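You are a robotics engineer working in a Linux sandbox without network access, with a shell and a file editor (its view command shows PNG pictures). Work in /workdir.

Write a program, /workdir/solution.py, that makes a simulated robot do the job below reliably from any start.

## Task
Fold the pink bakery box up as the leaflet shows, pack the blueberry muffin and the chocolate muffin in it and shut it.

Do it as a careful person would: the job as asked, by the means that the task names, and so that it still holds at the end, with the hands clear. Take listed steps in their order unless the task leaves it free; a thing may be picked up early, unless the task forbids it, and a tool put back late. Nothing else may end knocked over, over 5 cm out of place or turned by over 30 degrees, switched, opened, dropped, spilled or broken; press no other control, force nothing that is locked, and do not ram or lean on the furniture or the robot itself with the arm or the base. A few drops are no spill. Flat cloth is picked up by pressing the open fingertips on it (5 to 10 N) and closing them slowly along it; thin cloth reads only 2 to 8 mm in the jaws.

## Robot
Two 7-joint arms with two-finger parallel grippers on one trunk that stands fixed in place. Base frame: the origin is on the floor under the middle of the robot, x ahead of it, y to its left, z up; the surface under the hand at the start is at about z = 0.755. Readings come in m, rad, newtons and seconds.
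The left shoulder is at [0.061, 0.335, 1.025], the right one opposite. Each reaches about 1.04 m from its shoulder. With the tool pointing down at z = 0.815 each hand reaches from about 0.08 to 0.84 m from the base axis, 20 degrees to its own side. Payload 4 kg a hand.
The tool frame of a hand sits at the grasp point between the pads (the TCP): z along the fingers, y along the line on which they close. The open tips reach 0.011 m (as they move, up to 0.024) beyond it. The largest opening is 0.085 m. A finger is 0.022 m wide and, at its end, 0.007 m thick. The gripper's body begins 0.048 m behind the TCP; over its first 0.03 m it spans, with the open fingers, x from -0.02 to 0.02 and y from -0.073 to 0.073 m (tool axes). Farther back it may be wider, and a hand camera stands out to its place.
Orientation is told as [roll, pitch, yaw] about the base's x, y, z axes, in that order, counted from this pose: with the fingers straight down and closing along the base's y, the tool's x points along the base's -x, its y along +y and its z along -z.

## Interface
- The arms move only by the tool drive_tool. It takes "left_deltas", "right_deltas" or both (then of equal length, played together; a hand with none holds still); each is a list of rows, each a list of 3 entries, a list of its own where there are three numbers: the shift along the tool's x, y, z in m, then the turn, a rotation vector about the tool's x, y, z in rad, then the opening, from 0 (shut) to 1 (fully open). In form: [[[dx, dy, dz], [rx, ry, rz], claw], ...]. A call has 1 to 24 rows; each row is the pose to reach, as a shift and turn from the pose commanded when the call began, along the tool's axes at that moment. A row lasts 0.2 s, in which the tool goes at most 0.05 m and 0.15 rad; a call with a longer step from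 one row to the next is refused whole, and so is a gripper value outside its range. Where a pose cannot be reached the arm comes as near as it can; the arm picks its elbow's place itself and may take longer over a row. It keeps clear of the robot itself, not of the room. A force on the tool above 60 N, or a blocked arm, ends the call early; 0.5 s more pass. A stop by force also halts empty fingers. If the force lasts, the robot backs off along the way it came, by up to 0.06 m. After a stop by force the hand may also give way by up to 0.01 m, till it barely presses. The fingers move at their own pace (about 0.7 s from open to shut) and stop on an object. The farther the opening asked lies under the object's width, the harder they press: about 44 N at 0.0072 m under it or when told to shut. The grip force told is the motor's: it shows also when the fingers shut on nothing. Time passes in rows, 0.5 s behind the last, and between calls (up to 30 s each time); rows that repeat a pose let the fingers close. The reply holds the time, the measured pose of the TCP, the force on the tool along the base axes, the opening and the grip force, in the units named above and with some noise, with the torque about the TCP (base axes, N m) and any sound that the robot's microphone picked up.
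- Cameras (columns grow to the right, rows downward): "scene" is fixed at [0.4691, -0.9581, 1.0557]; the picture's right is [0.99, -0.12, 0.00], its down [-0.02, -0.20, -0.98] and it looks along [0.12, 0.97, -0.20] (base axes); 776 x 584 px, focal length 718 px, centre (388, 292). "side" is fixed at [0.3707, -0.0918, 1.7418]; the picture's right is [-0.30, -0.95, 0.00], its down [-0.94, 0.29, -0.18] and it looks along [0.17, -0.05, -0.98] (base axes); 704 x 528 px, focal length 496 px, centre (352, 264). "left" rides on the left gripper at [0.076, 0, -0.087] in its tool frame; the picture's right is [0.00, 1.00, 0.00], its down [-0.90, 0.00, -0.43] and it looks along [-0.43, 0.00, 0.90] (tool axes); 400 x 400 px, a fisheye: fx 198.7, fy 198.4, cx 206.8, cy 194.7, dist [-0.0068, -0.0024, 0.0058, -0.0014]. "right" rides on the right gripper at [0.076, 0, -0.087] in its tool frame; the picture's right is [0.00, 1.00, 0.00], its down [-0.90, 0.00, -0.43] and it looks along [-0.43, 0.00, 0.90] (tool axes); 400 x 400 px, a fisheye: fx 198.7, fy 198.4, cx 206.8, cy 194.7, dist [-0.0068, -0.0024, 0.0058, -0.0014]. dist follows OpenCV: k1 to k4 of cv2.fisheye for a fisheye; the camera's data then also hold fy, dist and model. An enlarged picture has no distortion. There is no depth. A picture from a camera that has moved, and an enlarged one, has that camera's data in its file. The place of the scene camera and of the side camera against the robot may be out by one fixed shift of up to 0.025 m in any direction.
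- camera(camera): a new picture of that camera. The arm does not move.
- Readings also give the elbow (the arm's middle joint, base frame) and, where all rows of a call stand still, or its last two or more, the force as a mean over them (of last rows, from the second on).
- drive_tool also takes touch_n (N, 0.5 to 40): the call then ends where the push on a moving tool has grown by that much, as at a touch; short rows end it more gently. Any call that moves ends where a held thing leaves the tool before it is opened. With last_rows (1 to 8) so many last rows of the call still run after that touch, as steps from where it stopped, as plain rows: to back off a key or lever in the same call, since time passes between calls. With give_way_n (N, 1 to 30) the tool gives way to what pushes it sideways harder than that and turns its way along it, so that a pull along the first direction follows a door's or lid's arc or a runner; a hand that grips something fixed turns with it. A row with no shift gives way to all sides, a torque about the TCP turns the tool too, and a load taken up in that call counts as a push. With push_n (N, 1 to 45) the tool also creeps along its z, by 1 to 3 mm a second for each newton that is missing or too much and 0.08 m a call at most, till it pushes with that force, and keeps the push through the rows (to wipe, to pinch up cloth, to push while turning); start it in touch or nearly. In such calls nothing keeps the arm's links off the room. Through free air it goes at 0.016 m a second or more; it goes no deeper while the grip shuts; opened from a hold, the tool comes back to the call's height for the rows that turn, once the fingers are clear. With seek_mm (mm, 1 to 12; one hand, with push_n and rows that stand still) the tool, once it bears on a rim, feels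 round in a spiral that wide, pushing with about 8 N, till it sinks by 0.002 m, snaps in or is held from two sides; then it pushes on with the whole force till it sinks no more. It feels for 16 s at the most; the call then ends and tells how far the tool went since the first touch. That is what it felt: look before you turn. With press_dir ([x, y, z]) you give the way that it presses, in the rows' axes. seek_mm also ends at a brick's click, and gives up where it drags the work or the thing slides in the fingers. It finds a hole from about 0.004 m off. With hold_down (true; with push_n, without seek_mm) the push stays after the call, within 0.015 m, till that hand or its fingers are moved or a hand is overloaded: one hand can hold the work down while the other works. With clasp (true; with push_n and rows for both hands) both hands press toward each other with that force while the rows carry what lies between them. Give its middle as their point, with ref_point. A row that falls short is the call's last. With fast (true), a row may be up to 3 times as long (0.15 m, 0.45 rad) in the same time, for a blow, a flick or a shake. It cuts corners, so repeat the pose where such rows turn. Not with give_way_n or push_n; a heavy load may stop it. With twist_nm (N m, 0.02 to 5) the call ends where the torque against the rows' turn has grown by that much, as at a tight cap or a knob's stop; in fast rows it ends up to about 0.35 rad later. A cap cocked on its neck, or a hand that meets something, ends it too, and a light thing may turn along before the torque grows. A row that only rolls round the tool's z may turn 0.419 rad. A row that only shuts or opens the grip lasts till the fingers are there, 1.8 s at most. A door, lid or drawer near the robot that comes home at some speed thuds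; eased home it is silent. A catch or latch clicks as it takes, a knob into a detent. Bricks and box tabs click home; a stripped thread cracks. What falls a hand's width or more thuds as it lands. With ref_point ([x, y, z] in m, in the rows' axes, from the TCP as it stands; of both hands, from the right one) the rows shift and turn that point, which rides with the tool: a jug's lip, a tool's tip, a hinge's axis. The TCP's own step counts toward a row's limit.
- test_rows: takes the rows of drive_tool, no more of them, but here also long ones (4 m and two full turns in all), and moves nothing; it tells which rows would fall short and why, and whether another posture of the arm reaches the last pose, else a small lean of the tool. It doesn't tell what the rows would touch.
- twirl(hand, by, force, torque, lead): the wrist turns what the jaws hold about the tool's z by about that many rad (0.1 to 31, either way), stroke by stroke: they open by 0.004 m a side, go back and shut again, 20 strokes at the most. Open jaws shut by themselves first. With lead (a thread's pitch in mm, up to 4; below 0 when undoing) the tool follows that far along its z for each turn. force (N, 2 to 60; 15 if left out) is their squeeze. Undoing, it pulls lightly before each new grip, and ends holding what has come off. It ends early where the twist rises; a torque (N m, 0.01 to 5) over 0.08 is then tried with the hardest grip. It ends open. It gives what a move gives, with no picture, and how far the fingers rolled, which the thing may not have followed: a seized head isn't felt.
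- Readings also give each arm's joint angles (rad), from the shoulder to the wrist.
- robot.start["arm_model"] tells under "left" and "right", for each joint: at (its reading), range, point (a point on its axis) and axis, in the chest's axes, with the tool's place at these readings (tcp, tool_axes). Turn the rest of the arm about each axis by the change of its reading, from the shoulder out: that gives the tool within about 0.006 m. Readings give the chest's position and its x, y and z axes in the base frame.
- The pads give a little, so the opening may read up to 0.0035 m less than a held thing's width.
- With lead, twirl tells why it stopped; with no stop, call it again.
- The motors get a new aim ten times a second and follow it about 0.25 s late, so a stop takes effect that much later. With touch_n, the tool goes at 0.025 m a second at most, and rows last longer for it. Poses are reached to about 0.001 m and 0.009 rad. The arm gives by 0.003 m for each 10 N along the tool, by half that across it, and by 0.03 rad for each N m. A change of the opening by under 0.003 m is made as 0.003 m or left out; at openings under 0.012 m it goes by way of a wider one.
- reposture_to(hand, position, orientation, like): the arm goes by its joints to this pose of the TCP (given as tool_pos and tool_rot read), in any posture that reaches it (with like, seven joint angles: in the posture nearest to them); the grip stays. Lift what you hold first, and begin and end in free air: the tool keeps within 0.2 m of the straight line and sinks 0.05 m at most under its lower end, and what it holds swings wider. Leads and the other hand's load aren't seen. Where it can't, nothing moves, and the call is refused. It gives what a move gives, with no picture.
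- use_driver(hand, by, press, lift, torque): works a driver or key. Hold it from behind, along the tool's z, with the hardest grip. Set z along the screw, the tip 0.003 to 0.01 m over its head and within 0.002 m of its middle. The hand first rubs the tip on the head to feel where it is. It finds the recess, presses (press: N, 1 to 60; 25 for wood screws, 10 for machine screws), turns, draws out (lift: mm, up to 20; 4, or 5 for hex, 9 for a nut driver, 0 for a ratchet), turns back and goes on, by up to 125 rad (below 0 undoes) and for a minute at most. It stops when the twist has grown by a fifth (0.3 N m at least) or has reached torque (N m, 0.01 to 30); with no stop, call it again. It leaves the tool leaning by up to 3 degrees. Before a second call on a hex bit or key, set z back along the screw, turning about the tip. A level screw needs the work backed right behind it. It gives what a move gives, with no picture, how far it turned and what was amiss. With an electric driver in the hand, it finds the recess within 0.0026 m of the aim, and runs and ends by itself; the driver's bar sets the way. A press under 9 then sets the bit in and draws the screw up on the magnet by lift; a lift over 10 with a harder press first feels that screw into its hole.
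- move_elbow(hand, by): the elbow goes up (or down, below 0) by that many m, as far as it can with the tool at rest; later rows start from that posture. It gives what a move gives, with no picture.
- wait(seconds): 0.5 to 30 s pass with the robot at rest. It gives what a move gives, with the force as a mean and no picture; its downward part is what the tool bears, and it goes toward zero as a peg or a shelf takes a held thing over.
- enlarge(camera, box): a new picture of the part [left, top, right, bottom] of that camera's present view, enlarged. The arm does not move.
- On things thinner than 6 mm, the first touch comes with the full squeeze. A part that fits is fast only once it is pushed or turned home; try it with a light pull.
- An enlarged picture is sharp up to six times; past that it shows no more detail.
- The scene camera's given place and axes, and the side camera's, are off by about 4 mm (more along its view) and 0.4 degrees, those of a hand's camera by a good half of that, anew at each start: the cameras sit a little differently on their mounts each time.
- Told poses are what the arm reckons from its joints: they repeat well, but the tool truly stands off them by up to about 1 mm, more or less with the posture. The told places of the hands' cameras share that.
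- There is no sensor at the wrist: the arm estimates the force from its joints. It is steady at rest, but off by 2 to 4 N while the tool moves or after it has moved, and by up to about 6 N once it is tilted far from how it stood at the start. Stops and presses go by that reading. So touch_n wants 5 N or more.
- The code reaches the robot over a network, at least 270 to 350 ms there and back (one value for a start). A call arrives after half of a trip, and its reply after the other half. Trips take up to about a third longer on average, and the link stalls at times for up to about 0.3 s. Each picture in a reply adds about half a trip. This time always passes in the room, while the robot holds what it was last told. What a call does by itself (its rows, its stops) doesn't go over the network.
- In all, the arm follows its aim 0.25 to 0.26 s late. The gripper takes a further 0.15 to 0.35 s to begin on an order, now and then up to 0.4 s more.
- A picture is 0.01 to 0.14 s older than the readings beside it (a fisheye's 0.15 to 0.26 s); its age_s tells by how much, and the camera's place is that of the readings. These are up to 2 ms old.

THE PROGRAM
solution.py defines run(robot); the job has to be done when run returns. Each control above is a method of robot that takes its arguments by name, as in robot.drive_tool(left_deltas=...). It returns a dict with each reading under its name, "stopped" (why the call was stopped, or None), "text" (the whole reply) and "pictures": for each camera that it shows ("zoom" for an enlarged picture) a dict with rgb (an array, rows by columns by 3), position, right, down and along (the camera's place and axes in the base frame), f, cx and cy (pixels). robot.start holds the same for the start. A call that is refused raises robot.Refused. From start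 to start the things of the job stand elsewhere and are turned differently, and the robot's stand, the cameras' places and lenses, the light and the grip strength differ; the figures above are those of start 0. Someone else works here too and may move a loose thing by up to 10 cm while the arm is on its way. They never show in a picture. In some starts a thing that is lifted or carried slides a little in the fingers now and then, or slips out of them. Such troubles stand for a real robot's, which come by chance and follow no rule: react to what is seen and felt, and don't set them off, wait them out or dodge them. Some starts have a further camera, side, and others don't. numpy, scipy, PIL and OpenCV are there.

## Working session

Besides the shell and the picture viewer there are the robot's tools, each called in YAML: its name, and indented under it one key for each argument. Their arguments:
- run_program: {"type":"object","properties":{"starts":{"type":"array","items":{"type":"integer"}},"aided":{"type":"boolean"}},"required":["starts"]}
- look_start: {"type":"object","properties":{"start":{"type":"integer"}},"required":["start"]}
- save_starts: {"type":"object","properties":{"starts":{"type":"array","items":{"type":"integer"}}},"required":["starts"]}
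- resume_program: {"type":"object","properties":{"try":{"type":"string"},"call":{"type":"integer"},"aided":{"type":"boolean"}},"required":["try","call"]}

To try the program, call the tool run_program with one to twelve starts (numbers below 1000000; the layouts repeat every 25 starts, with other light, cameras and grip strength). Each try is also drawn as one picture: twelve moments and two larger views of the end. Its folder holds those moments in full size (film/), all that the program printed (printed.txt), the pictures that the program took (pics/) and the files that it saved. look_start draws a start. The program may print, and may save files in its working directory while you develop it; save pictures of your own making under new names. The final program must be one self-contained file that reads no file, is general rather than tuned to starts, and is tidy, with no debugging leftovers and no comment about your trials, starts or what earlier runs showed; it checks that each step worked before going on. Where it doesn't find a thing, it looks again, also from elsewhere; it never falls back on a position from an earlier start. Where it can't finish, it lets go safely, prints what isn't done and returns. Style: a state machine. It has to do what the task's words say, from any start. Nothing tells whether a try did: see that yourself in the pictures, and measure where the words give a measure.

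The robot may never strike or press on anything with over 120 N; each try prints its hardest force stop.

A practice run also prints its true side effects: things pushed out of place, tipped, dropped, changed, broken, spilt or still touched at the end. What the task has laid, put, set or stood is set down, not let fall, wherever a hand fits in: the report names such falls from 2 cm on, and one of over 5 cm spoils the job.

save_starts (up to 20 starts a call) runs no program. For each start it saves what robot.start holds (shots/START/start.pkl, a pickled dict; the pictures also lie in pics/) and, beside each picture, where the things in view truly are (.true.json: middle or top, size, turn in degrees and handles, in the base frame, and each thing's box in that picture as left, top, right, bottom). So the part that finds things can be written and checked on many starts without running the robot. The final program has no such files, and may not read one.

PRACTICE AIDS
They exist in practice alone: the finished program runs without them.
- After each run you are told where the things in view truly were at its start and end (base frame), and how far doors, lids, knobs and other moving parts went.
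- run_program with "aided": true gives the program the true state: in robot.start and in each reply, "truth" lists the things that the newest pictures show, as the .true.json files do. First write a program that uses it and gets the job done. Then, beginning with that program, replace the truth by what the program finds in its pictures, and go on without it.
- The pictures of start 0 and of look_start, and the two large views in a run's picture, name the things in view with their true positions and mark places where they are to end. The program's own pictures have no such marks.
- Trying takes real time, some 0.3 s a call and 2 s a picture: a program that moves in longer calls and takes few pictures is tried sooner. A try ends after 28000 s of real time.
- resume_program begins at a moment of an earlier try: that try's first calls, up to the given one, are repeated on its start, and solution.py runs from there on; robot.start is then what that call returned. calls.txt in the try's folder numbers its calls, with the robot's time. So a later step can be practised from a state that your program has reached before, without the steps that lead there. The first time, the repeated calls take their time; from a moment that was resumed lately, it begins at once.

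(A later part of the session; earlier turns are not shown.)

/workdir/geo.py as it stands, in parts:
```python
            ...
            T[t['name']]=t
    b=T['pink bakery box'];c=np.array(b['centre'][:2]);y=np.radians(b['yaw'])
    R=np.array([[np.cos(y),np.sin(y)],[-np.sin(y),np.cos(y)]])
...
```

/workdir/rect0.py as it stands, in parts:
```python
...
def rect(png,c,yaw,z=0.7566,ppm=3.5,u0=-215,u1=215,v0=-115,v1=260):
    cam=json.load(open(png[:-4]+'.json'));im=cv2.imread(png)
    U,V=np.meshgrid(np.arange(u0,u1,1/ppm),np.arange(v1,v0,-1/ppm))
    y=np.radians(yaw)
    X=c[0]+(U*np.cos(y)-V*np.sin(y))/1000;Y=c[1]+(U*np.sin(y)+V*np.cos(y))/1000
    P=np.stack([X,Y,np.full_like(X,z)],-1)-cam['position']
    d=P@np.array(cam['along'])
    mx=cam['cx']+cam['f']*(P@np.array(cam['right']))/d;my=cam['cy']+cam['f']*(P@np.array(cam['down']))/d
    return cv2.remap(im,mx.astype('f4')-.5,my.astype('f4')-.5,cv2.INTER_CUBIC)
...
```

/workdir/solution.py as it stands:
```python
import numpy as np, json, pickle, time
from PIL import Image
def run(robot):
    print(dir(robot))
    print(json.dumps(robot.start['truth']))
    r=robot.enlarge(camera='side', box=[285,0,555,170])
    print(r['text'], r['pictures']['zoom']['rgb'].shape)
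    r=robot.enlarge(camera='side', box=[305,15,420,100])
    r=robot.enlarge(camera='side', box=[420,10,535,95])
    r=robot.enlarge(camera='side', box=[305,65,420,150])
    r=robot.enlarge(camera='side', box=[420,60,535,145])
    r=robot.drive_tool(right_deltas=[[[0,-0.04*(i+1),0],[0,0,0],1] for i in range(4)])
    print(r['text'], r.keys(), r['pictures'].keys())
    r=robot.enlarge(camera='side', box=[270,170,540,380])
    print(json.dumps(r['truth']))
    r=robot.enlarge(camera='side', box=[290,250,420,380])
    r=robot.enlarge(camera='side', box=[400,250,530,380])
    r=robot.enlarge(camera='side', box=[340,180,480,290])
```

View /workdir/pics/r.png

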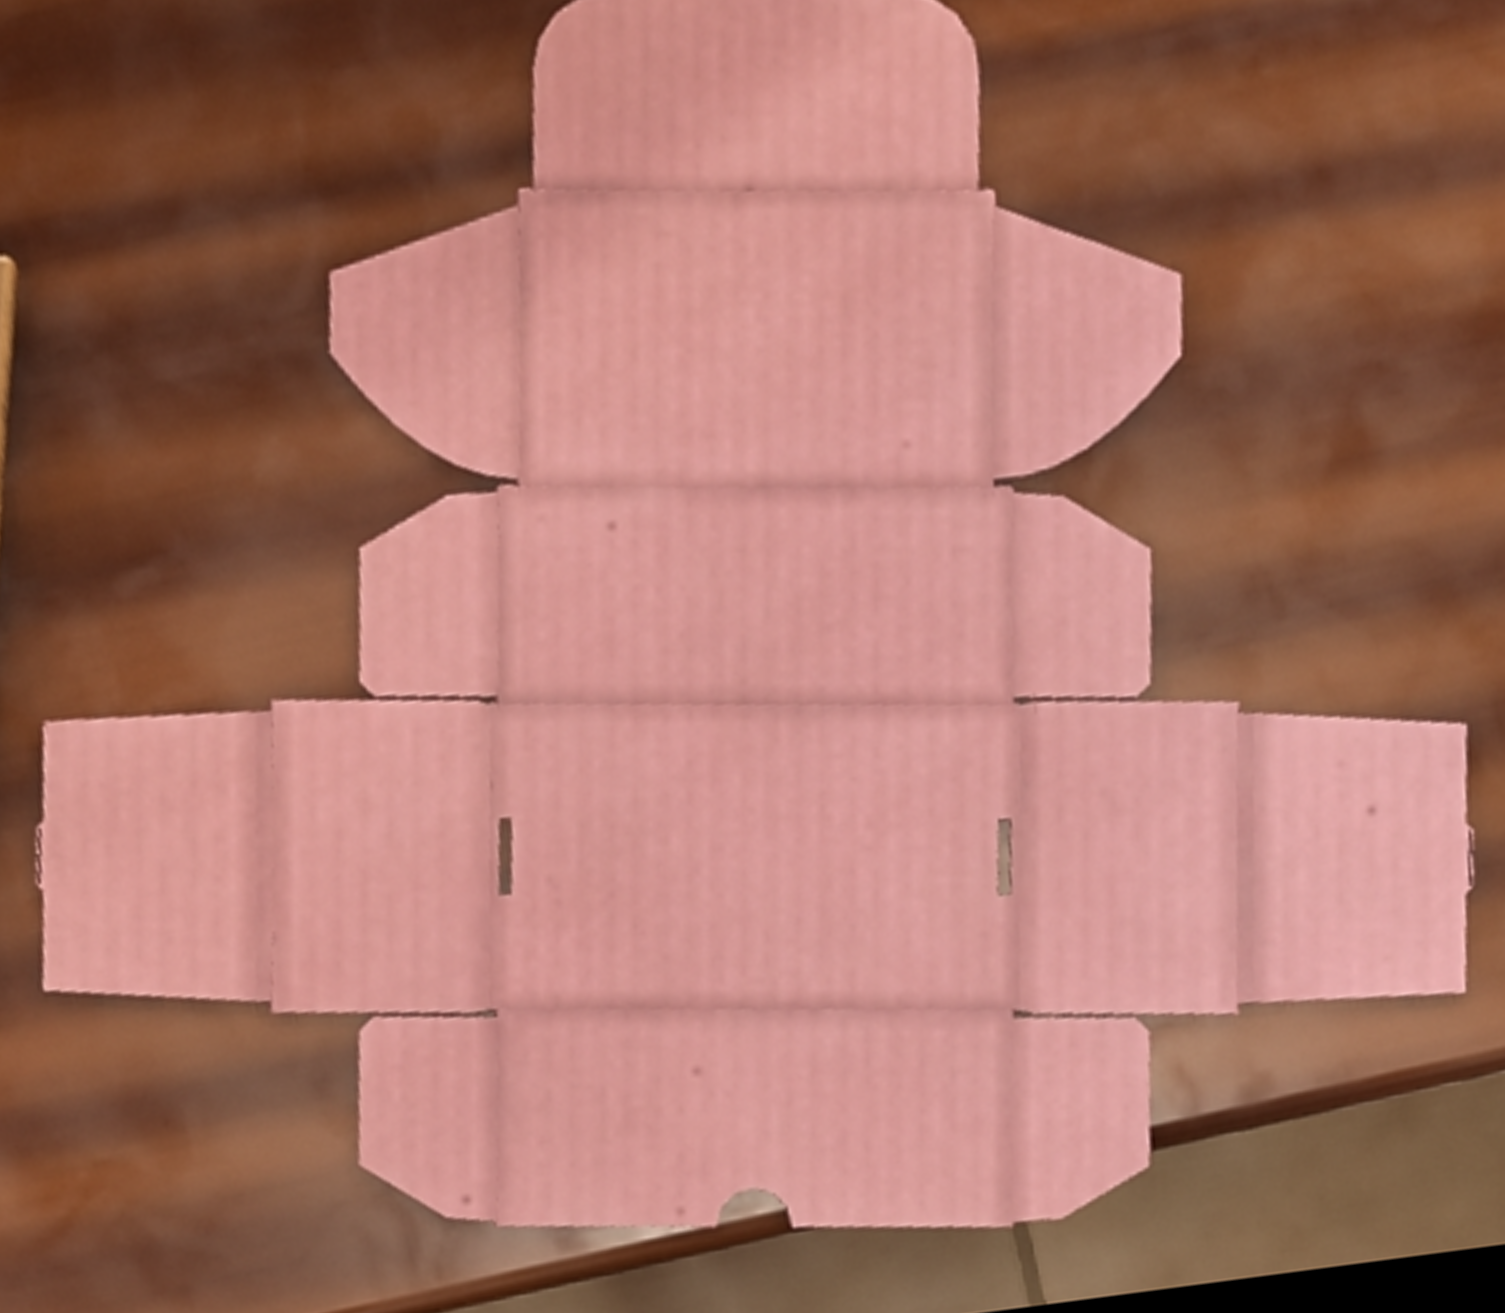

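```bash
mkdir -p /workdir/dev; cd /workdir; cat > dev/lib0.py <<'E'
import numpy as np, json, pickle, time, cv2
from scipy.spatial.transform import Rotation as Rot, Slerp
np.set_printoptions(precision=4,suppress=True,linewidth=200)
R0=np.diag([-1.,1,-1])
def rpy(a): return Rot.from_euler('xyz',a).as_matrix()@R0
def rv(v): return Rot.from_rotvec(v).as_matrix()
def unit(v): v=np.array(v,float); return v/np.linalg.norm(v)
def Rz(a): return rv([0,0,np.radians(a)])
def Rx(a): return rv([np.radians(a),0,0])
def Ry(a): return rv([0,np.radians(a),0])
def frame(z,x):
    z=unit(z);x=np.array(x,float);x=unit(x-z*(x@z));return np.column_stack([x,np.cross(z,x),z])
class Bot:
    def __init__(s,robot):
        s.r=robot; s.last=robot.start; s.cmd={}; s.claw={}; s.T={}
        for h in('left','right'):
            s.cmd[h]=s.meas(h); s.claw[h]=min(1,s.last[h+'_width']/0.085)
        s.note(robot.start)
    def note(s,r):
        for t in r.get('truth') or []: s.T[t['name'].replace('pink bakery box ','')]=t
    def meas(s,h): return np.array(s.last[h+'_tool_pos']),rpy(s.last[h+'_tool_rot'])
    def force(s,h): return np.array(s.last[h+'_contact_force'])
    def send(s,paths,**kw):
        a={}
        for h,path in paths.items():
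            p0,Q=s.cmd[h]
            a[h+'_deltas']=[[(Q.T@(p-p0)).tolist(),Rot.from_matrix(Q.T@R).as_rotvec().tolist(),float(c)] for p,R,c in path]
        r=s.r.drive_tool(**a,**kw); s.last=r; s.note(r)
        for h,path in paths.items():
            s.claw[h]=path[-1][2]
            s.cmd[h]=s.meas(h) if (r['stopped'] or 'push_n' in kw) else path[-1][:2]
        if r['stopped']: print('STOP',r['stopped'])
        ex=[l for l in r['text'].split('\n') if not l.startswith(('left_','right_','chest','time_s')) and 'joints allow' not in l]
        if ex: print('  TXT',ex)
        return r
    def go(s,step=0.04,turn=0.13,n=1,**k):
        kw={a:k.pop(a) for a in list(k) if a not in('left','right')}
        paths={h:[] for h in k}
        W={h:(w if isinstance(w,list) else [w]) for h,w in k.items()}
        cur={h:(*s.cmd[h],s.claw[h]) for h in k}
        for i in range(max(len(w) for w in W.values())):
            tg={}
            N=n
            for h in k:
                w=W[h][min(i,len(W[h])-1)]
                tg[h]=(np.array(w[0],float) if w[0] is not None else cur[h][0],w[1] if w[1] is not None else cur[h][1],w[2] if len(w)>2 else cur[h][2])
                N=max(N,int(np.ceil(np.linalg.norm(tg[h][0]-cur[h][0])/step-1e-6)),int(np.ceil(Rot.from_matrix(cur[h][1].T@tg[h][1]).magnitude()/turn-1e-6)))
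            for h in k:
                w=Rot.from_matrix(cur[h][1].T@tg[h][1]).as_rotvec()
                for j in range(1,N+1):
                    f=j/N
                    paths[h].append((cur[h][0]+f*(tg[h][0]-cur[h][0]),cur[h][1]@rv(w*f),cur[h][2]+f*(tg[h][2]-cur[h][2])))
                cur[h]=tg[h]
        L=len(next(iter(paths.values())))
        for i in range(0,L,24):
            r=s.send({h:p[i:i+24] for h,p in paths.items()},**kw)
            if r['stopped']: break
        return r
    def err(s,h,tag=''):
        p,R=s.meas(h);q,Q=s.cmd[h]
        print(tag,h,'t',s.last['time_s'],'err mm',np.round((p-q)*1000,1),'rot',np.round(Rot.from_matrix(R@Q.T).as_rotvec(),3),'F',s.force(h),'w',s.last[h+'_width'],'q',np.round(s.last[h+'_joint angles'],2))
    def zoom(s,cam,P,size):
        c=s.r.start['pictures'][cam] if cam in s.r.start.get('pictures',{}) else s.cams[cam]
        d=np.array(P)-c['position'];z=d@np.array(c['along'])
        x=c['cx']+c['f']*(d@np.array(c['right']))/z;y=c['cy']+c['f']*(d@np.array(c['down']))/z
        w=size/2*c['f']/z;H,Wd=c['rgb'].shape[:2]
        r=s.r.enlarge(camera=cam,box=[int(max(0,x-w)),int(max(0,y-w*.75)),int(min(Wd,x+w)),int(min(H,y+w*.75))]);s.note(r)
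        return r
E
cat > mk.sh <<'E'
#!/bin/bash
cd /workdir; cat "$@" > solution.py; python3 -m py_compile solution.py
E
chmod +x mk.sh
cat > dev/e1.py <<'E'
def run(robot):
    b=Bot(robot)
    c=robot.start['pictures']['scene']
    al=np.array(c['along']);al[2]=0;al=unit(al)
    P=np.array(c['position'])+al*0.62; P[2]=0.97
    print(P,c['position'],al)
    side=np.cross(al,[0,0,1])
    b.go(left=([0.45,0.45,1.1],None))
    b.err('left')
    for x,cl in((-side,1),(-side,0),(al,0),(al,0.3),(al,0.6),(al,1)):
        R=frame([0,0,-1],x)
        b.go(right=[(P,R,cl)]);b.go(right=(P,R,cl),n=4)
        b.err('right')
        b.zoom('scene',P+[0,0,0.07],0.32)
        b.zoom('scene',P+[0,0,0.025],0.16)
E
./mk.sh dev/lib0.py dev/e1.py
```

```text
(no output)
```

run_program:
  starts: [1]
  aided: true

```text
start 1: the program ran to its end; ended at 29 s after 25 calls; force stops 0; side effects: none; picture: runs/004_start1/film.png
truly, at the start (base frame, m): pink bakery box middle [0.437, -0.045, 0.756], turned -103.0 degrees; blueberry muffin middle [0.607, 0.192, 0.787], turned -107.0 degrees; pink bakery box inside top [0.441, -0.046, 0.757], turned -103.0 degrees; chocolate muffin middle [0.511, 0.221, 0.787], turned -67.0 degrees; pink bakery box right outer wall middle [0.414, -0.15, 0.756], turned to -0.0 degrees (shut 90.0, open 0.0); pink bakery box right wall top middle [0.406, -0.182, 0.756], turned to -0.0 degrees (shut 90.0, open 0.0); pink bakery box right inner wall middle [0.399, -0.214, 0.756], turned to -0.0 degrees (shut 90.0, open 0.0); pink bakery box right back ear middle [0.488, -0.151, 0.756], turned to 0.0 degrees (shut 90.0, open 0.0); pink bakery box right front ear middle [0.346, -0.119, 0.756], turned to -0.0 degrees (shut 90.0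, open 0.0); pink bakery box right lid wing middle [0.561, -0.166, 0.756], turned to 0.0 degrees (shut 90.0, open 0.0); pink bakery box back wall middle [0.51, -0.062, 0.756], turned to -0.0 degrees (shut 90.0, open 0.0); pink bakery box front wall middle [0.365, -0.029, 0.756], turned to 0.0 degrees (shut 90.0, open 0.0); pink bakery box lid middle [0.582, -0.078, 0.756], turned to -0.0 degrees (shut 90.0, open 0.0); muffin board middle [0.559, 0.207, 0.761], turned 73.0 degrees; pink bakery box left back ear middle [0.528, 0.028, 0.756], turned to 0.0 degrees (shut 90.0, open 0.0); pink bakery box left inner wall middle [0.476, 0.123, 0.756], turned to -0.0 degrees (shut 90.0, open 0.0)
truly, at the end (base frame, m): pink bakery box middle [0.437, -0.045, 0.756], turned -103.0 degrees; blueberry muffin middle [0.607, 0.192, 0.787], turned -107.0 degrees; pink bakery box inside top [0.441, -0.046, 0.757], turned -103.0 degrees; chocolate muffin middle [0.511, 0.221, 0.787], turned -67.0 degrees; pink bakery box right back ear middle [0.488, -0.151, 0.756], turned to 0.0 degrees (shut 90.0, open 0.0); pink bakery box right lid wing middle [0.561, -0.166, 0.756], turned to 0.0 degrees (shut 90.0, open 0.0); pink bakery box right outer wall middle [0.414, -0.15, 0.756], turned to -0.0 degrees (shut 90.0, open 0.0); pink bakery box right wall top middle [0.406, -0.182, 0.756], turned to -0.0 degrees (shut 90.0, open 0.0); pink bakery box back wall middle [0.51, -0.062, 0.756], turned to -0.0 degrees (shut 90.0, open 0.0); pink bakery box right inner wall middle [0.399, -0.214, 0.756], turned to -0.0 degrees (shut 90.0, open 0.0); pink bakery box lid middle [0.582, -0.078, 0.756], turned to -0.0 degrees (shut 90.0, open 0.0); pink bakery box right front ear middle [0.346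, -0.119, 0.756], turned to -0.0 degrees (shut 90.0, open 0.0); pink bakery box tuck flap middle [0.65, -0.094, 0.756], turned to -0.0 degrees (shut 90.0, open 0.0); pink bakery box front wall middle [0.365, -0.029, 0.756], turned to 0.0 degrees (shut 90.0, open 0.0); pink bakery box left back ear middle [0.528, 0.028, 0.756], turned to 0.0 degrees (shut 90.0, open 0.0); pink bakery box left lid wing middle [0.601, 0.01, 0.756], turned to 0.0 degrees (shut 90.0, open 0.0)
truly, parts that move: pink bakery box right outer wall turns from 90 (shut) to 0 (open) degrees: -0 at the start, -0 to -0 on the way, -0 at the end; pink bakery box right wall top turns from 90 (shut) to 0 (open) degrees: -0 at the start, -0 to -0 on the way, -0 at the end; pink bakery box right inner wall turns from 90 (shut) to 0 (open) degrees: -0 at the start, -0 to -0 on the way, -0 at the end; pink bakery box right back ear turns from 90 (shut) to 0 (open) degrees: 0 at the start, 0 to 0 on the way, 0 at the end; pink bakery box right front ear turns from 90 (shut) to 0 (open) degrees: -0 at the start, -0 to -0 on the way, -0 at the end; pink bakery box right lid wing turns from 90 (shut) to 0 (open) degrees: 0 at the start, 0 to 0 on the way, 0 at the end; pink bakery box back wall turns from 90 (shut) to 0 (open) degrees: -0 at the start, -0 to -0 on the way, -0 at the end; pink bakery box front wall turns from 90 (shut) to 0 (open) degrees: 0 at the start, 0 to 0 on the way, 0 at the end
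[ 0.4923 -0.1615  0.97  ] [ 0.4103 -0.7761  1.18  ] [0.1322 0.9912 0.    ]
 left t 1.5 err mm [ 0.1  0.7 -0.6] rot [-0.005 -0.002 -0.002] F [ 0.3 -1.   0.8] w 0.0852 q [-1.12  0.6  -1.48  1.4   0.6   1.66  2.86]
 right t 4.7 err mm [-0.5 -0.4  0.4] rot [-0.004  0.001  0.002] F [ 0.1 -1.8 -1.9] w 0.0852 q [-0.06  0.52 -0.67  1.54  0.34  1.21  2.34]
 right t 9.6 err mm [-0.4 -0.1 -0.3] rot [-0.002  0.     0.002] F [ 0.9 -0.6 -0.8] w 0.0 q [-0.06  0.52 -0.67  1.54  0.34  1.2   2.34]
 right t 15.7 err mm [ 0.2 -0.1 -0.1] rot [-0.003  0.002 -0.002] F [ 0.  -0.1 -0.4] w 0.0 q [ 0.17  0.46 -0.3   1.54  0.14  1.17  0.94]
 right t 19.8 err mm [ 0.2 -0.1  0. ] rot [-0.003  0.002 -0.002] F [-0.4 -0.3 -0.6] w 0.0259 q [ 0.17  0.46 -0.3   1.54  0.14  1.17  0.94]
 right t 24.0 err mm [ 0.2 -0.1  0. ] rot [-0.003  0.002 -0.002] F [-0.1 -0.4 -0.3] w 0.0509 q [ 0.17  0.46 -0.3   1.54  0.14  1.17  0.94]
 right t 28.0 err mm [ 0.2 -0.1  0. ] rot [-0.003  0.002 -0.002] F [-0.3 -0.5 -0.4] w 0.0847 q [ 0.17  0.46 -0.3   1.54  0.14  1.17  0.94]
```

```bash
cd /workdir; cat > mont.py <<'E'
import sys
from PIL import Image
out,cols,w=sys.argv[1],int(sys.argv[2]),int(sys.argv[3]);fs=sys.argv[4:]
h=w*3//4
W=Image.new('RGB',(cols*w,((len(fs)+cols-1)//cols)*h))
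for i,f in enumerate(fs):
    im=Image.open(f);s=min(w/im.width,h/im.height)
    W.paste(im.resize((int(im.width*s),int(im.height*s)),Image.LANCZOS),((i%cols)*w,(i//cols)*h))
W.save(out)
E
ls runs/004_start1/pics/*zoom.png; f=(runs/004_start1/pics/*zoom.png); python3 mont.py pics/m.png 2 776 ${f[0]} ${f[2]} ${f[4]} ${f[10]};  python3 mont.py pics/m2.png 2 776 ${f[3]} ${f[5]} ${f[9]} ${f[11]}
```

```text
runs/004_start1/pics/004_zoom.png
runs/004_start1/pics/006_zoom.png
runs/004_start1/pics/009_zoom.png
runs/004_start1/pics/010_zoom.png
runs/004_start1/pics/015_zoom.png
runs/004_start1/pics/016_zoom.png
runs/004_start1/pics/019_zoom.png
runs/004_start1/pics/020_zoom.png
runs/004_start1/pics/024_zoom.png
runs/004_start1/pics/025_zoom.png
runs/004_start1/pics/029_zoom.png
runs/004_start1/pics/030_zoom.png
```

View /workdir/pics/m.png

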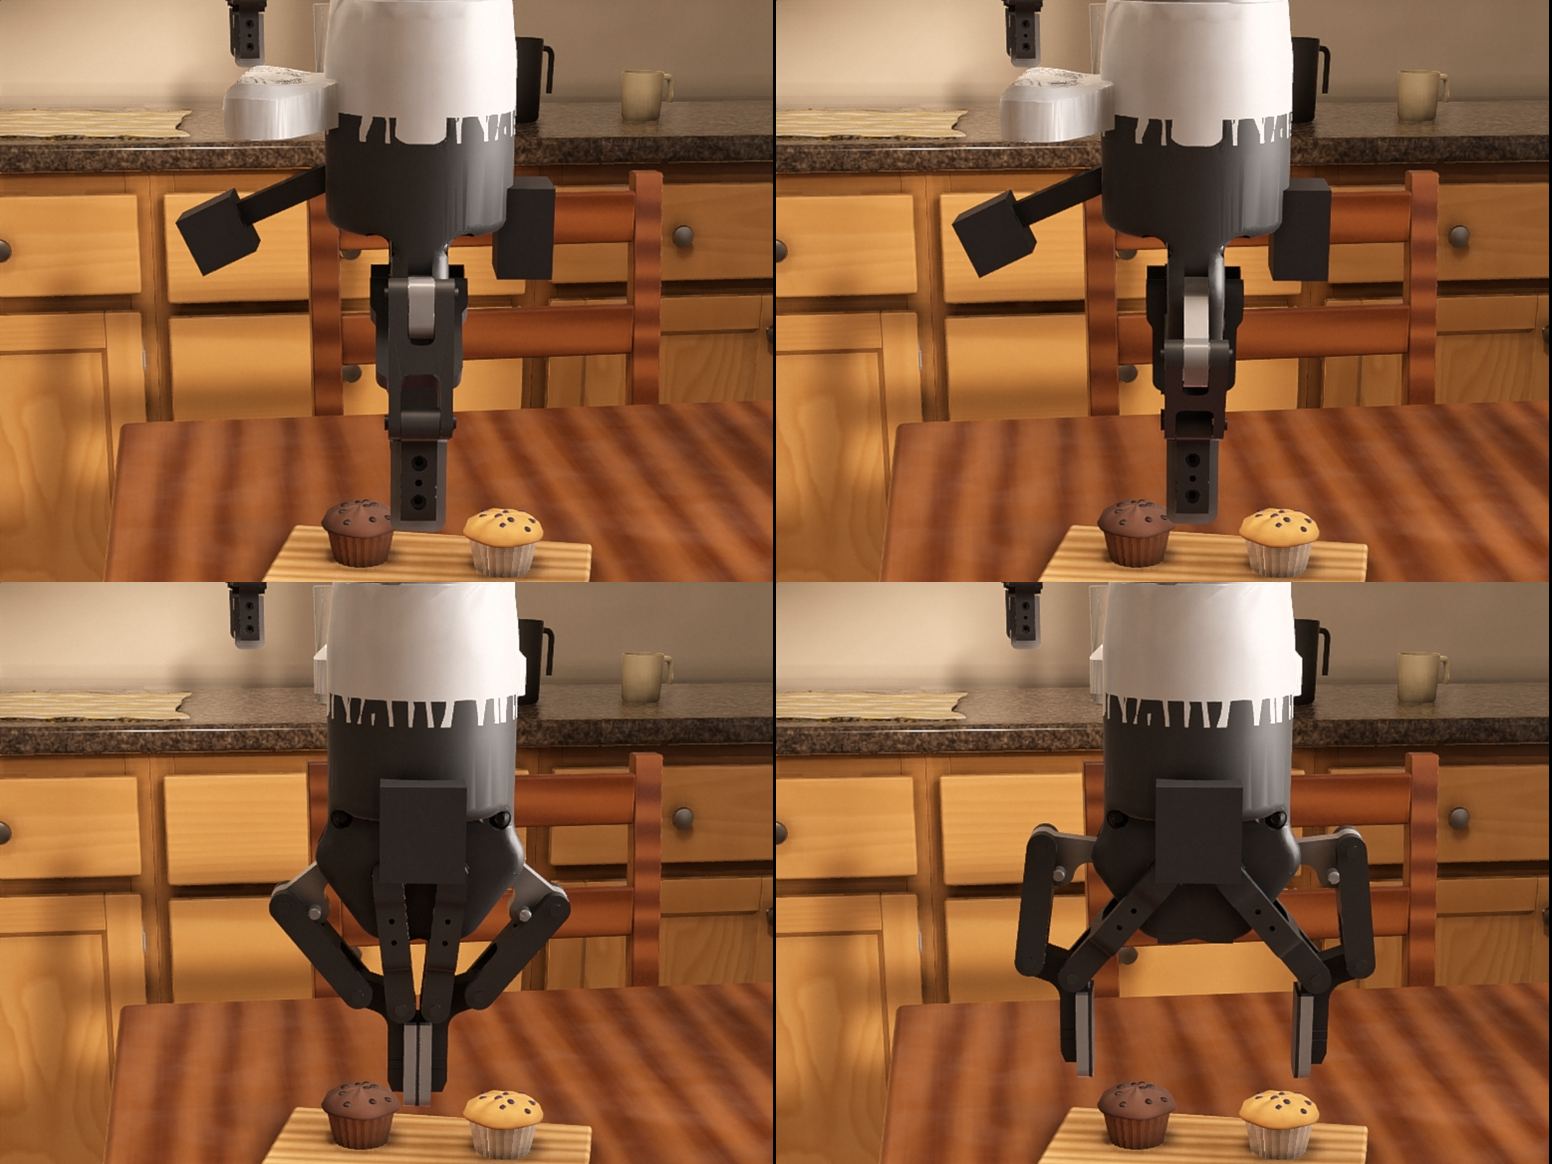

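View /workdir/pics/m2.png

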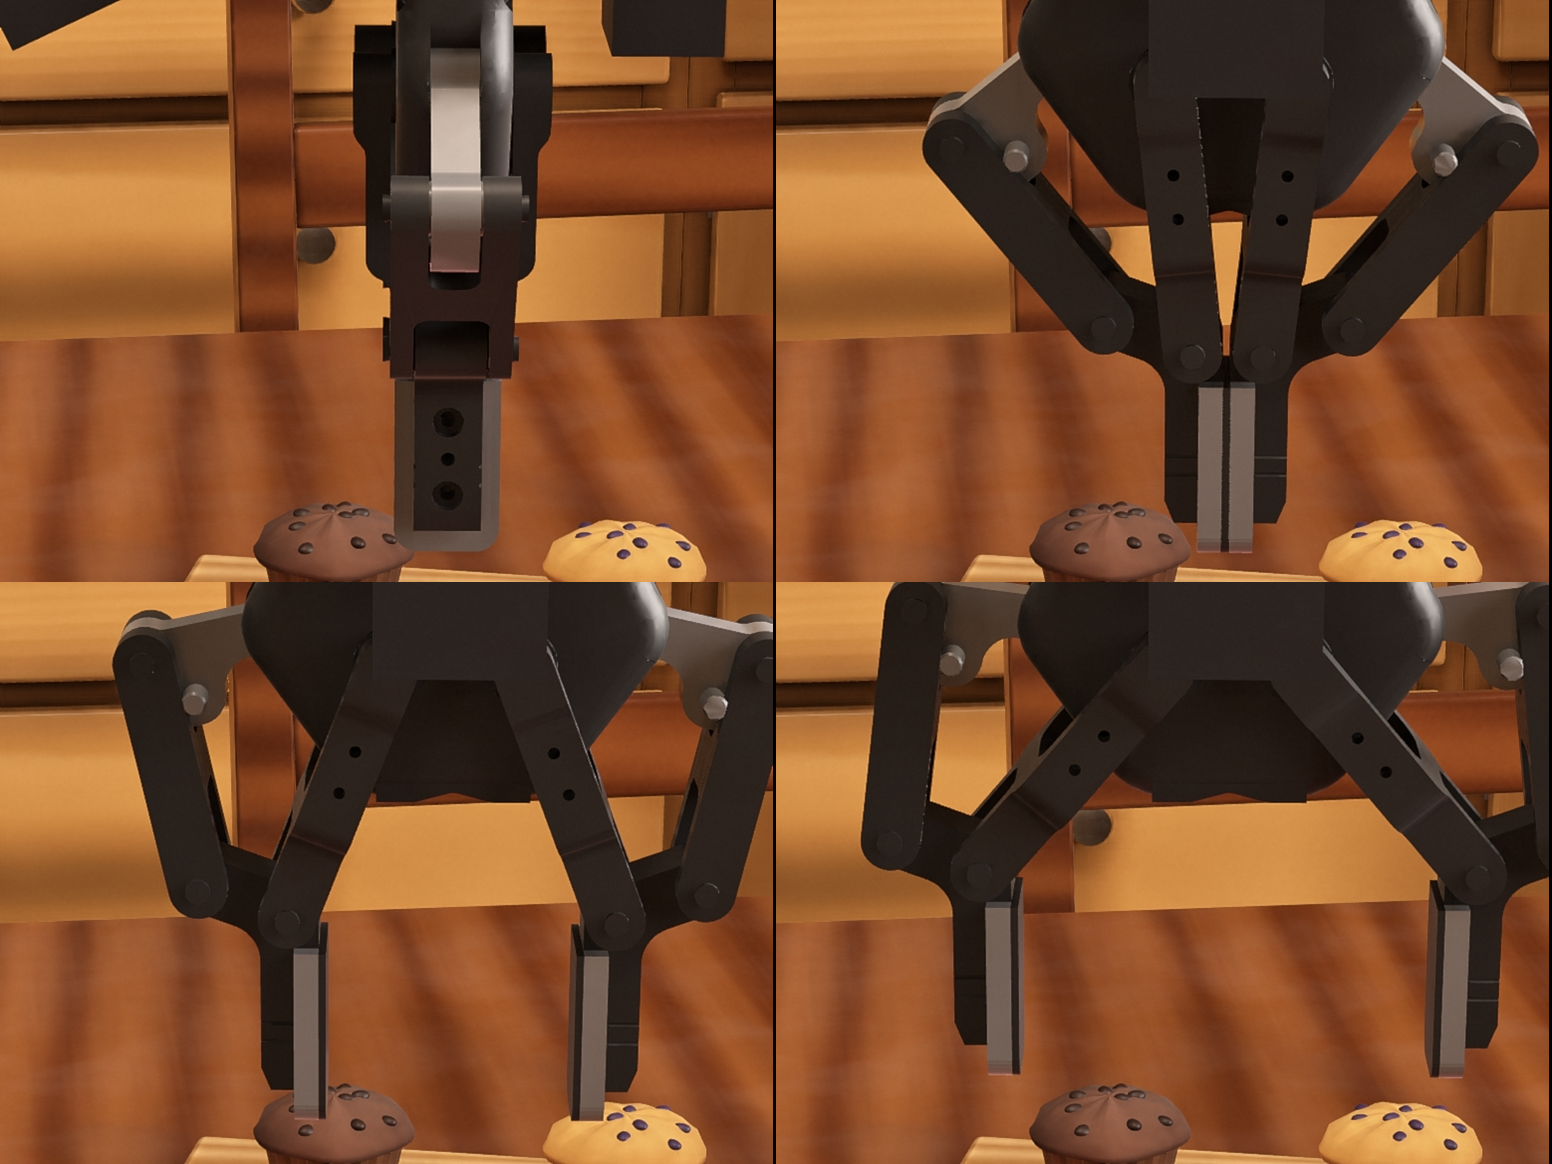

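```bash
cd /workdir; cat > dev/lib1.py <<'E'
def tipz(claw): return 0.011+np.sqrt(0.0575**2-(claw*0.0853/2-0.0057)**2)-0.044
class Box:
    def __init__(s,c,yaw,z=0.755): s.c=np.array([c[0],c[1],z]); s.R=Rz(yaw)
    def p(s,u,v,w=0): return s.c+s.R@np.array([u,v,w])/1000
    def tip(s,uvw,R,claw=0,off=(0,0,0)):
        Q=s.R@R
        return (s.p(*uvw)-Q@(np.array([0,0,tipz(claw)])+np.array(off)/1000),Q,claw)
    def inv(s,P): return s.R.T@(np.array(P)-s.c)*1000
DOWN=[0,0,-1]
def angles(b,tag='',cams=('side',)):
    b.T={}
    for c in cams: b.note(b.r.camera(camera=c))
    ab=lambda n:''.join(w[0] for w in n.split())
    t=b.T.get('pink bakery box')
    print(tag,' '.join(f"{ab(n)}={t['now']:.0f}" for n,t in sorted(b.T.items()) if 'now' in t), t and (t['centre'],t['yaw'],t['tilt']))
E
cat > dev/e2.py <<'E'
def run(robot):
    b=Bot(robot)
    t=b.T['pink bakery box'];B=Box(t['centre'],t['yaw'])
    RL=Ry(-20)@frame(DOWN,[-1,0,0]); RR=frame(DOWN,[0,-1,0])
    RL=Ry(-25)@frame(DOWN,[0,1,0])
    RR=frame(DOWN,[0,1,0])
    b.go(left=B.tip((-50,20,100),RL),right=B.tip((45,-122,100),RR))
    b.go(left=B.tip((-50,20,8),RL),right=B.tip((45,-122,8),RR))
    b.err('left');b.err('right')
    for z in (3,2,1,0.5,0,-0.5,-1,-1.5,0.3):
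        b.go(right=B.tip((45,-122,z),RR));b.err('right',z)
    b.go(left=B.tip((-50,20,5),RL),push_n=12,hold_down=True,n=6);b.err('left')
    for v in (-118,-117,-116,-115,-114.5):
        b.go(right=B.tip((45,v,0.3),RR));b.err('right',v)
    angles(b,'touch')
    def arc(a,r=60): return B.tip((45,-43.5-r*np.cos(np.radians(a))-11,0.3+r*np.sin(np.radians(a))),RR)
    for a in (5,10,20,30,40,50):
        b.go(right=[arc(a-2.5),arc(a)]);b.err('right',a);angles(b,a)
        if a in(10,40): b.zoom('scene',B.p(0,-60,30),0.3)
    b.go(right=B.tip((45,-125,50),RR));angles(b,'rel')
    robot.wait(seconds=10);angles(b,'wait')
    b.zoom('scene',B.p(0,-60,30),0.3)
E
./mk.sh dev/lib0.py dev/lib1.py dev/e2.py
```

```text
(no output)
```

run_program:
  starts: [22]
  aided: true

```text
start 22: the program ran to its end; ended at 48 s after 38 calls; force stops 0; side effects: none; picture: runs/005_start22/film.png
truly, at the start (base frame, m): pink bakery box middle [0.506, -0.135, 0.756], turned -91.0 degrees; blueberry muffin middle [0.478, 0.162, 0.787], turned 84.0 degrees; pink bakery box inside top [0.51, -0.135, 0.757], turned -91.0 degrees; chocolate muffin middle [0.577, 0.152, 0.787], turned 124.0 degrees; muffin board middle [0.528, 0.157, 0.761], turned -96.0 degrees; pink bakery box right outer wall middle [0.505, -0.242, 0.756], turned to -0.0 degrees (shut 90.0, open 0.0); pink bakery box right wall top middle [0.504, -0.275, 0.756], turned to -0.0 degrees (shut 90.0, open 0.0); pink bakery box right front ear middle [0.432, -0.226, 0.756], turned to -0.0 degrees (shut 90.0, open 0.0); pink bakery box right inner wall middle [0.504, -0.308, 0.756], turned to -0.0 degrees (shut 90.0, open 0.0); pink bakery box right back ear middle [0.577, -0.228, 0.756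], turned to 0.0 degrees (shut 90.0, open 0.0); pink bakery box front wall middle [0.432, -0.134, 0.756], turned to 0.0 degrees (shut 90.0, open 0.0); pink bakery box left inner wall middle [0.508, 0.038, 0.756], turned to -0.0 degrees (shut 90.0, open 0.0); pink bakery box back wall middle [0.58, -0.136, 0.756], turned to -0.0 degrees (shut 90.0, open 0.0); pink bakery box right lid wing middle [0.653, -0.227, 0.756], turned to 0.0 degrees (shut 90.0, open 0.0); pink bakery box left wall top middle [0.507, 0.005, 0.756], turned to -0.0 degrees (shut 90.0, open 0.0); pink bakery box lid middle [0.654, -0.137, 0.756], turned to -0.0 degrees (shut 90.0, open 0.0)
truly, at the end (base frame, m): pink bakery box middle [0.506, -0.135, 0.756], turned -91.0 degrees; blueberry muffin middle [0.478, 0.162, 0.787], turned 84.0 degrees; pink bakery box inside top [0.51, -0.135, 0.757], turned -91.0 degrees; chocolate muffin middle [0.577, 0.152, 0.787], turned 124.0 degrees; pink bakery box left inner wall middle [0.508, 0.038, 0.756], turned to -0.0 degrees (shut 90.0, open 0.0); pink bakery box left wall top middle [0.507, 0.005, 0.756], turned to -0.0 degrees (shut 90.0, open 0.0); pink bakery box left outer wall middle [0.507, -0.028, 0.756], turned to -0.0 degrees (shut 90.0, open 0.0); pink bakery box left back ear middle [0.579, -0.044, 0.756], turned to 0.0 degrees (shut 90.0, open 0.0); pink bakery box left front ear middle [0.434, -0.042, 0.756], turned to -0.0 degrees (shut 90.0, open 0.0); muffin board middle [0.528, 0.157, 0.761], turned -96.0 degrees; pink bakery box right front ear middle [0.432, -0.226, 0.756], turned to -0.0 degrees (shut 90.0, open 0.0); pink bakery box front wall middle [0.432, -0.134, 0.756], turned to 0.0 degrees (shut 90.0, open 0.0); pink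 bakery box left lid wing middle [0.654, -0.046, 0.756], turned to 0.0 degrees (shut 90.0, open 0.0); pink bakery box right outer wall middle [0.505, -0.242, 0.756], turned to -0.0 degrees (shut 90.0, open 0.0); pink bakery box right wall top middle [0.504, -0.275, 0.756], turned to -0.0 degrees (shut 90.0, open 0.0); pink bakery box back wall middle [0.58, -0.136, 0.756], turned to -0.0 degrees (shut 90.0, open 0.0)
truly, parts that move: pink bakery box right outer wall turns from 90 (shut) to 0 (open) degrees: -0 at the start, -0 to -0 on the way, -0 at the end; pink bakery box right wall top turns from 90 (shut) to 0 (open) degrees: -0 at the start, -0 to -0 on the way, -0 at the end; pink bakery box right front ear turns from 90 (shut) to 0 (open) degrees: -0 at the start, -0 to -0 on the way, -0 at the end; pink bakery box right inner wall turns from 90 (shut) to 0 (open) degrees: -0 at the start, -0 to -0 on the way, -0 at the end; pink bakery box right back ear turns from 90 (shut) to 0 (open) degrees: 0 at the start, 0 to 0 on the way, 0 at the end; pink bakery box front wall turns from 90 (shut) to 0 (open) degrees: 0 at the start, 0 to 0 on the way, 0 at the end; pink bakery box left inner wall turns from 90 (shut) to 0 (open) degrees: -0 at the start, -0 to -0 on the way, -0 at the end; pink bakery box back wall turns from 90 (shut) to 0 (open) degrees: -0 at the start, -0 to -0 on the way, -0 at the end
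-1.614] F [ 1.6  0.4 -0.1] w 0.0 q [-0.4   1.54 -1.96  1.95  1.39  1.92  3.06]
-117 right t 19.7 err mm [ 47.2 -35.2  69.6] rot [ 0.004 -0.004 -1.614] F [ 0.9 -0.7  0.6] w 0.0 q [-0.4   1.54 -1.96  1.95  1.39  1.92  3.06]
-116 right t 20.7 err mm [ 46.6 -36.3  69.4] rot [ 0.004 -0.004 -1.613] F [ 2.  -1.4  1.6] w 0.0 q [-0.4   1.54 -1.96  1.95  1.39  1.92  3.06]
-115 right t 21.8 err mm [ 45.2 -37.6  69.3] rot [ 0.004 -0.004 -1.614] F [ 2.3 -0.5 -0.8] w 0.0 q [-0.4   1.55 -1.97  1.96  1.39  1.93  3.06]
-114.5 right t 22.8 err mm [ 44.8 -37.6  69.3] rot [ 0.004 -0.004 -1.614] F [ 2.3 -0.6 -0.8] w 0.0 q [-0.4   1.55 -1.97  1.96  1.39  1.93  3.06]
touch fw=0 lbe=0 lfe=-0 liw=-0 llw=0 low=-0 lwt=-0 rfe=-0 riw=-0 row=-0 rwt=-0 ([0.506, -0.135, 0.756], -91.0, 0)
5 right t 24.5 err mm [ 45.  -38.1  69.6] rot [ 0.004 -0.004 -1.614] F [ 1.4 -0.8 -0.7] w 0.0 q [-0.4   1.53 -1.98  1.95  1.38  1.94  3.06]
5 fw=0 lbe=0 lfe=-0 liw=-0 llw=0 low=-0 lwt=-0 rfe=-0 riw=-0 row=-0 rwt=-0 ([0.506, -0.135, 0.756], -91.0, 0)
10 right t 26.2 err mm [ 43.8 -38.8  69.2] rot [ 0.004 -0.004 -1.614] F [ 1.2 -0.7 -0.6] w 0.0 q [-0.4   1.53 -2.    1.94  1.38  1.95  3.06]
10 fw=0 lbe=0 lfe=-0 liw=-0 llw=0 low=-0 lwt=-0 rfe=-0 riw=-0 row=-0 rwt=-0 ([0.506, -0.135, 0.756], -91.0, 0)
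20 right t 28.4 err mm [ 40.8 -41.7  69.8] rot [ 0.004 -0.004 -1.614] F [ 2.  -0.3 -0.9] w 0.0 q [-0.4   1.52 -2.02  1.93  1.36  1.98  3.06]
20 fw=0 lbe=0 lfe=-0 liw=-0 llw=0 low=-0 lwt=-0 rfe=-0 riw=-0 row=-0 rwt=-0 ([0.506, -0.135, 0.756], -91.0, 0)
30 right t 30.0 err mm [ 36.  -45.4  69.2] rot [ 0.005 -0.003 -1.614] F [ 0.4 -0.1  0.3] w 0.0 q [-0.4   1.52 -2.06  1.93  1.35  2.    3.06]
30 fw=0 lbe=0 lfe=-0 liw=-0 llw=0 low=-0 lwt=-0 rfe=-0 riw=-0 row=-0 rwt=-0 ([0.506, -0.135, 0.756], -91.0, 0)
40 right t 31.7 err mm [ 29.8 -52.1  69.1] rot [ 0.005 -0.003 -1.614] F [ 1.1  0.4 -0.8] w 0.0 q [-0.4   1.52 -2.09  1.92  1.33  2.04  3.06]
40 fw=0 lbe=0 lfe=-0 liw=-0 llw=0 low=-0 lwt=-0 rfe=-0 riw=-0 row=-0 rwt=-0 ([0.506, -0.135, 0.756], -91.0, 0)
50 right t 34.0 err mm [ 20.4 -58.9  68.9] rot [ 0.004 -0.004 -1.621] F [ 1.  -1.1 -0.9] w 0.0 q [-0.42  1.51 -2.1   1.92  1.31  2.04  3.06]
50 fw=0 lbe=0 lfe=-0 liw=-0 llw=0 low=-0 lwt=-0 rfe=-0 riw=-0 row=-0 rwt=-0 ([0.506, -0.135, 0.756], -91.0, 0)
rel bw=-0 fw=0 lbe=0 lfe=-0 liw=-0 llw=0 low=-0 lwt=-0 rfe=-0 row=-0 rwt=-0 ([0.506, -0.135, 0.756], -91.0, 0)
wait bw=-0 fw=0 lbe=0 lfe=-0 liw=-0 llw=0 low=-0 lwt=-0 rfe=-0 row=-0 rwt=-0 ([0.506, -0.135, 0.756], -91.0, 0)
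```

```bash
cd /workdir; head -12 runs/005_start22/printed.txt | cut -c1-600; python3 - <<'E'
import pickle,numpy as np
for s in range(25):
    d=pickle.load(open(f'/workdir/shots/{s}/start.pkl','rb'))
    print(s,d['left_tool_pos'],np.round(d['left_joint angles'],1),d['right_tool_pos'],np.round(d['right_joint angles'],1),d['chest position'])
E
```

```text
  TXT ['right hand out of reach, approached as far as the arm can: row 13 (row 13: joint 6, 7 at its end (1 is at the shoulder); short by 0.006 m and 0.122 rad)']
  TXT ['right hand out of reach, approached as far as the arm can: row 1 (row 1: joint 6, 7 at its end (1 is at the shoulder); short by 0.007 m and 0.122 rad)']
 left t 6.3 err mm [ -1.7 114.5  51.2] rot [-0.004 -0.295 -1.343] F [ 0.5 -0.1 -0.3] w 0.0 q [ 0.2   0.88 -0.34  1.32 -0.07  1.08  1.01]
 right t 6.3 err mm [ 52.4 -30.5  69.2] rot [ 0.002 -0.002 -1.614] F [1.4 0.2 1. ] w 0.0 q [-0.39  1.52 -1.96  1.94  1.37  1.92  3.06]
3 right t 7.4 err mm [ 52.3 -30.4  69.3] rot [ 0.002 -0.002 -1.614] F [ 2.8 -1.   0.7] w 0.0 q [-0.39  1.52 -1.96  1.94  1.38  1.91  3.06]
2 right t 8.4 err mm [ 52.4 -30.3  69.8] rot [ 0.004 -0.004 -1.614] F [ 2.7 -0.3  0.7] w 0.0 q [-0.39  1.52 -1.95  1.94  1.38  1.91  3.06]
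1 right t 9.4 err mm [ 52.5 -30.4  69.6] rot [ 0.004 -0.004 -1.614] F [ 2.4 -2.   0.5] w 0.0 q [-0.39  1.52 -1.95  1.94  1.39  1.91  3.06]
0.5 right t 10.4 err mm [ 52.5 -30.3  70.2] rot [ 0.004 -0.004 -1.614] F [ 2.3 -2.   0.5] w 0.0 q [-0.39  1.52 -1.95  1.94  1.39  1.91  3.06]
0 right t 11.5 err mm [ 52.3 -30.4  69.7] rot [ 0.004 -0.004 -1.614] F [ 2.8 -1.   0.2] w 0.0 q [-0.39  1.53 -1.95  1.95  1.39  1.91  3.06]
-0.5 right t 12.5 err mm [ 52.7 -30.4  69.2] rot [ 0.004 -0.004 -1.614] F [2.5 0.6 0.5] w 0.0 q [-0.39  1.53 -1.95  1.95  1.39  1.9   3.06]
-1 right t 13.5 err mm [ 52.6 -30.3  69.7] rot [ 0.004 -0.004 -1.614] F [2.7 0.5 0.8] w 0.0 q [-0.39  1.53 -1.95  1.95  1.39  1.9   3.06]
-1.5 right t 14.5 err mm [ 52.6 -30.4  69.2] rot [ 0.004 -0.004 -1.614] F [1.3 1.3 0.8] w 0.0 q [-0.39  1.53 -1.95  1.95  1.39  1.9   3.06]
0 [0.4475, 0.1054, 1.0854] [ 0.2  0.4 -0.4  1.3  0.2  1.5  2.5] [0.4597, -0.3759, 1.0333] [ 0.7  0.4  1.1  1.6 -0.3  1.3 -2.6] [0.0, 0.0, 1.0248]
1 [0.4521, 0.302, 1.0848] [-0.8  0.5 -1.4  1.5  0.5  1.6  2.5] [0.4277, -0.1692, 1.0582] [-0.2  0.3 -0.8  1.5  0.2  1.4  2.5] [-0.0001, 0.0, 1.0248]
2 [0.4127, 0.2033, 1.0926] [ 0.   0.2 -0.4  1.5  0.1  1.4  2.7] [0.5144, -0.1743, 1.02] [-0.2  0.6 -0.8  1.4  0.4  1.4  2.5] [-0.0001, 0.0, 1.0249]
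3 [0.5185, 0.1638, 1.0094] [-0.1  0.6 -0.7  1.4  0.4  1.4  2.5] [0.4818, -0.2506, 1.0025] [-0.5  0.6 -1.1  1.6  0.5  1.3  2.5] [0.0001, -0.0, 1.0249]
4 [0.525, 0.1413, 1.0023] [ 0.1  0.5 -0.5  1.3  0.3  1.3  2.6] [0.5066, -0.4089, 1.0051] [ 0.5  0.5  1.   1.5 -0.4  1.3 -2.6] [0.0001, 0.0001, 1.0249]
5 [0.4902, 0.2348, 1.0212] [-0.4  0.5 -1.   1.5  0.4  1.4  2.5] [0.498, -0.2184, 1.0217] [-0.4  0.6 -1.   1.5  0.5  1.4  2.5] [0.0002, 0.0002, 1.0249]
6 [0.49, 0.2343, 1.0592] [-0.5  0.6 -1.2  1.4  0.5  1.5  2.4] [0.4418, -0.1285, 1.0428] [ 0.   0.4 -0.6  1.5  0.2  1.4  2.4] [0.0002, 0.0001, 1.025]
7 [0.5037, 0.2038, 0.9992] [-0.2  0.5 -0.9  1.5  0.4  1.3  2.5] [0.4003, -0.2265, 1.0936] [-0.7  0.3 -1.3  1.6  0.3  1.5  2.5] [0.0, 0.0002, 1.0246]
8 [0.4411, 0.1305, 1.0546] [-0.   0.4 -0.7  1.5  0.2  1.4  2.4] [0.4273, -0.1708, 1.0968] [-0.2  0.3 -0.8  1.4  0.2  1.5  2.5] [0.0001, -0.0001, 1.0249]
9 [0.5084, 0.1922, 1.0183] [-0.1  0.5 -0.7  1.4  0.3  1.3  2.6] [0.43, -0.1645, 1.0614] [-0.1  0.3 -0.8  1.5  0.2  1.4  2.5] [0.0002, -0.0001, 1.0248]
10 [0.5163, 0.1679, 1.0067] [-0.1  0.5 -0.7  1.4  0.4  1.3  2.5] [0.4902, -0.2346, 1.0293] [-0.5  0.6 -1.1  1.5  0.5  1.4  2.5] [-0.0, 0.0001, 1.0247]
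11 [0.5238, 0.1425, 1.0341] [ 0.   0.6 -0.6  1.3  0.3  1.4  2.5] [0.427, -0.1709, 1.0828] [-0.2  0.3 -0.8  1.5  0.2  1.5  2.5] [-0.0002, 0.0001, 1.0249]
12 [0.5039, 0.2037, 1.0282] [-0.3  0.5 -0.9  1.4  0.4  1.4  2.5] [0.4973, -0.2195, 1.0318] [-0.3  0.5 -0.9  1.4  0.4  1.4  2.5] [-0.0, -0.0, 1.0249]
13 [0.5392, 0.0691, 1.0727] [ 0.3  0.6 -0.5  1.   0.3  1.6  2.5] [0.4748, -0.4092, 1.0549] [ 0.6  0.4  1.1  1.5 -0.4  1.4 -2.6] [-0.0001, -0.0002, 1.0246]
14 [0.4079, 0.2125, 1.0821] [-0.6  0.3 -1.2  1.6  0.3  1.5  2.5] [0.4985, -0.2162, 1.0023] [-0.3  0.6 -1.   1.5  0.5  1.3  2.5] [0.0001, 0.0001, 1.0247]
15 [0.471, 0.2703, 1.0231] [-0.6  0.5 -1.   1.6  0.4  1.3  2.6] [0.5063, -0.1971, 1.0069] [-0.2  0.6 -0.9  1.4  0.4  1.3  2.5] [0.0, -0.0001, 1.0249]
16 [0.4308, 0.1618, 1.0664] [-0.   0.3 -0.6  1.5  0.2  1.4  2.6] [0.4305, -0.1616, 1.0927] [-0.1  0.3 -0.8  1.4  0.2  1.5  2.5] [-0.0001, 0.0001, 1.0249]
17 [0.4528, 0.0809, 1.0754] [ 0.3  0.4 -0.4  1.3  0.1  1.5  2.5] [0.5013, -0.3773, 1.0255] [ 0.5  0.4  0.9  1.5 -0.3  1.3 -2.7] [0.0, 0.0001, 1.0248]
18 [0.4877, 0.2396, 1.0039] [-0.2  0.4 -0.5  1.6  0.2  1.2  2.7] [0.4462, -0.1114, 1.039] [ 0.1  0.4 -0.6  1.5  0.2  1.4  2.4] [0.0, -0.0001, 1.0249]
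19 [0.4305, 0.1617, 1.0534] [-0.   0.3 -0.6  1.5  0.2  1.4  2.5] [0.4239, -0.1766, 1.0704] [-0.2  0.3 -0.8  1.5  0.2  1.4  2.5] [0.0001, 0.0, 1.0249]
20 [0.5241, 0.1435, 0.9998] [ 0.1  0.5 -0.5  1.3  0.3  1.3  2.5] [0.5053, -0.2001, 1.0347] [-0.2  0.5 -0.9  1.4  0.4  1.4  2.5] [-0.0002, 0.0001, 1.0248]
21 [0.4992, 0.2147, 1.0544] [-0.1  0.4 -0.5  1.4  0.2  1.4  2.7] [0.4236, -0.1792, 1.0637] [-0.2  0.3 -0.8  1.6  0.2  1.4  2.5] [0.0002, -0.0002, 1.0248]
22 [0.5031, 0.206, 0.9899] [-0.2  0.5 -0.7  1.5  0.4  1.3  2.6] [0.4884, -0.2393, 1.0148] [-0.4  0.5 -1.1  1.5  0.5  1.4  2.5] [-0.0002, 0.0001, 1.0248]
23 [0.494, 0.2272, 1.0426] [-0.2  0.4 -0.7  1.4  0.3  1.4  2.7] [0.5173, -0.1676, 1.0079] [-0.1  0.5 -0.7  1.4  0.4  1.3  2.5] [0.0, 0.0, 1.0248]
24 [0.45, 0.0935, 1.0912] [ 0.3  0.4 -0.4  1.3  0.1  1.5  2.5] [0.4413, -0.3698, 1.0466] [ 2.1 -0.7  1.4  1.7  0.7  1.6  2.4] [-0.0, -0.0, 1.0249]
```

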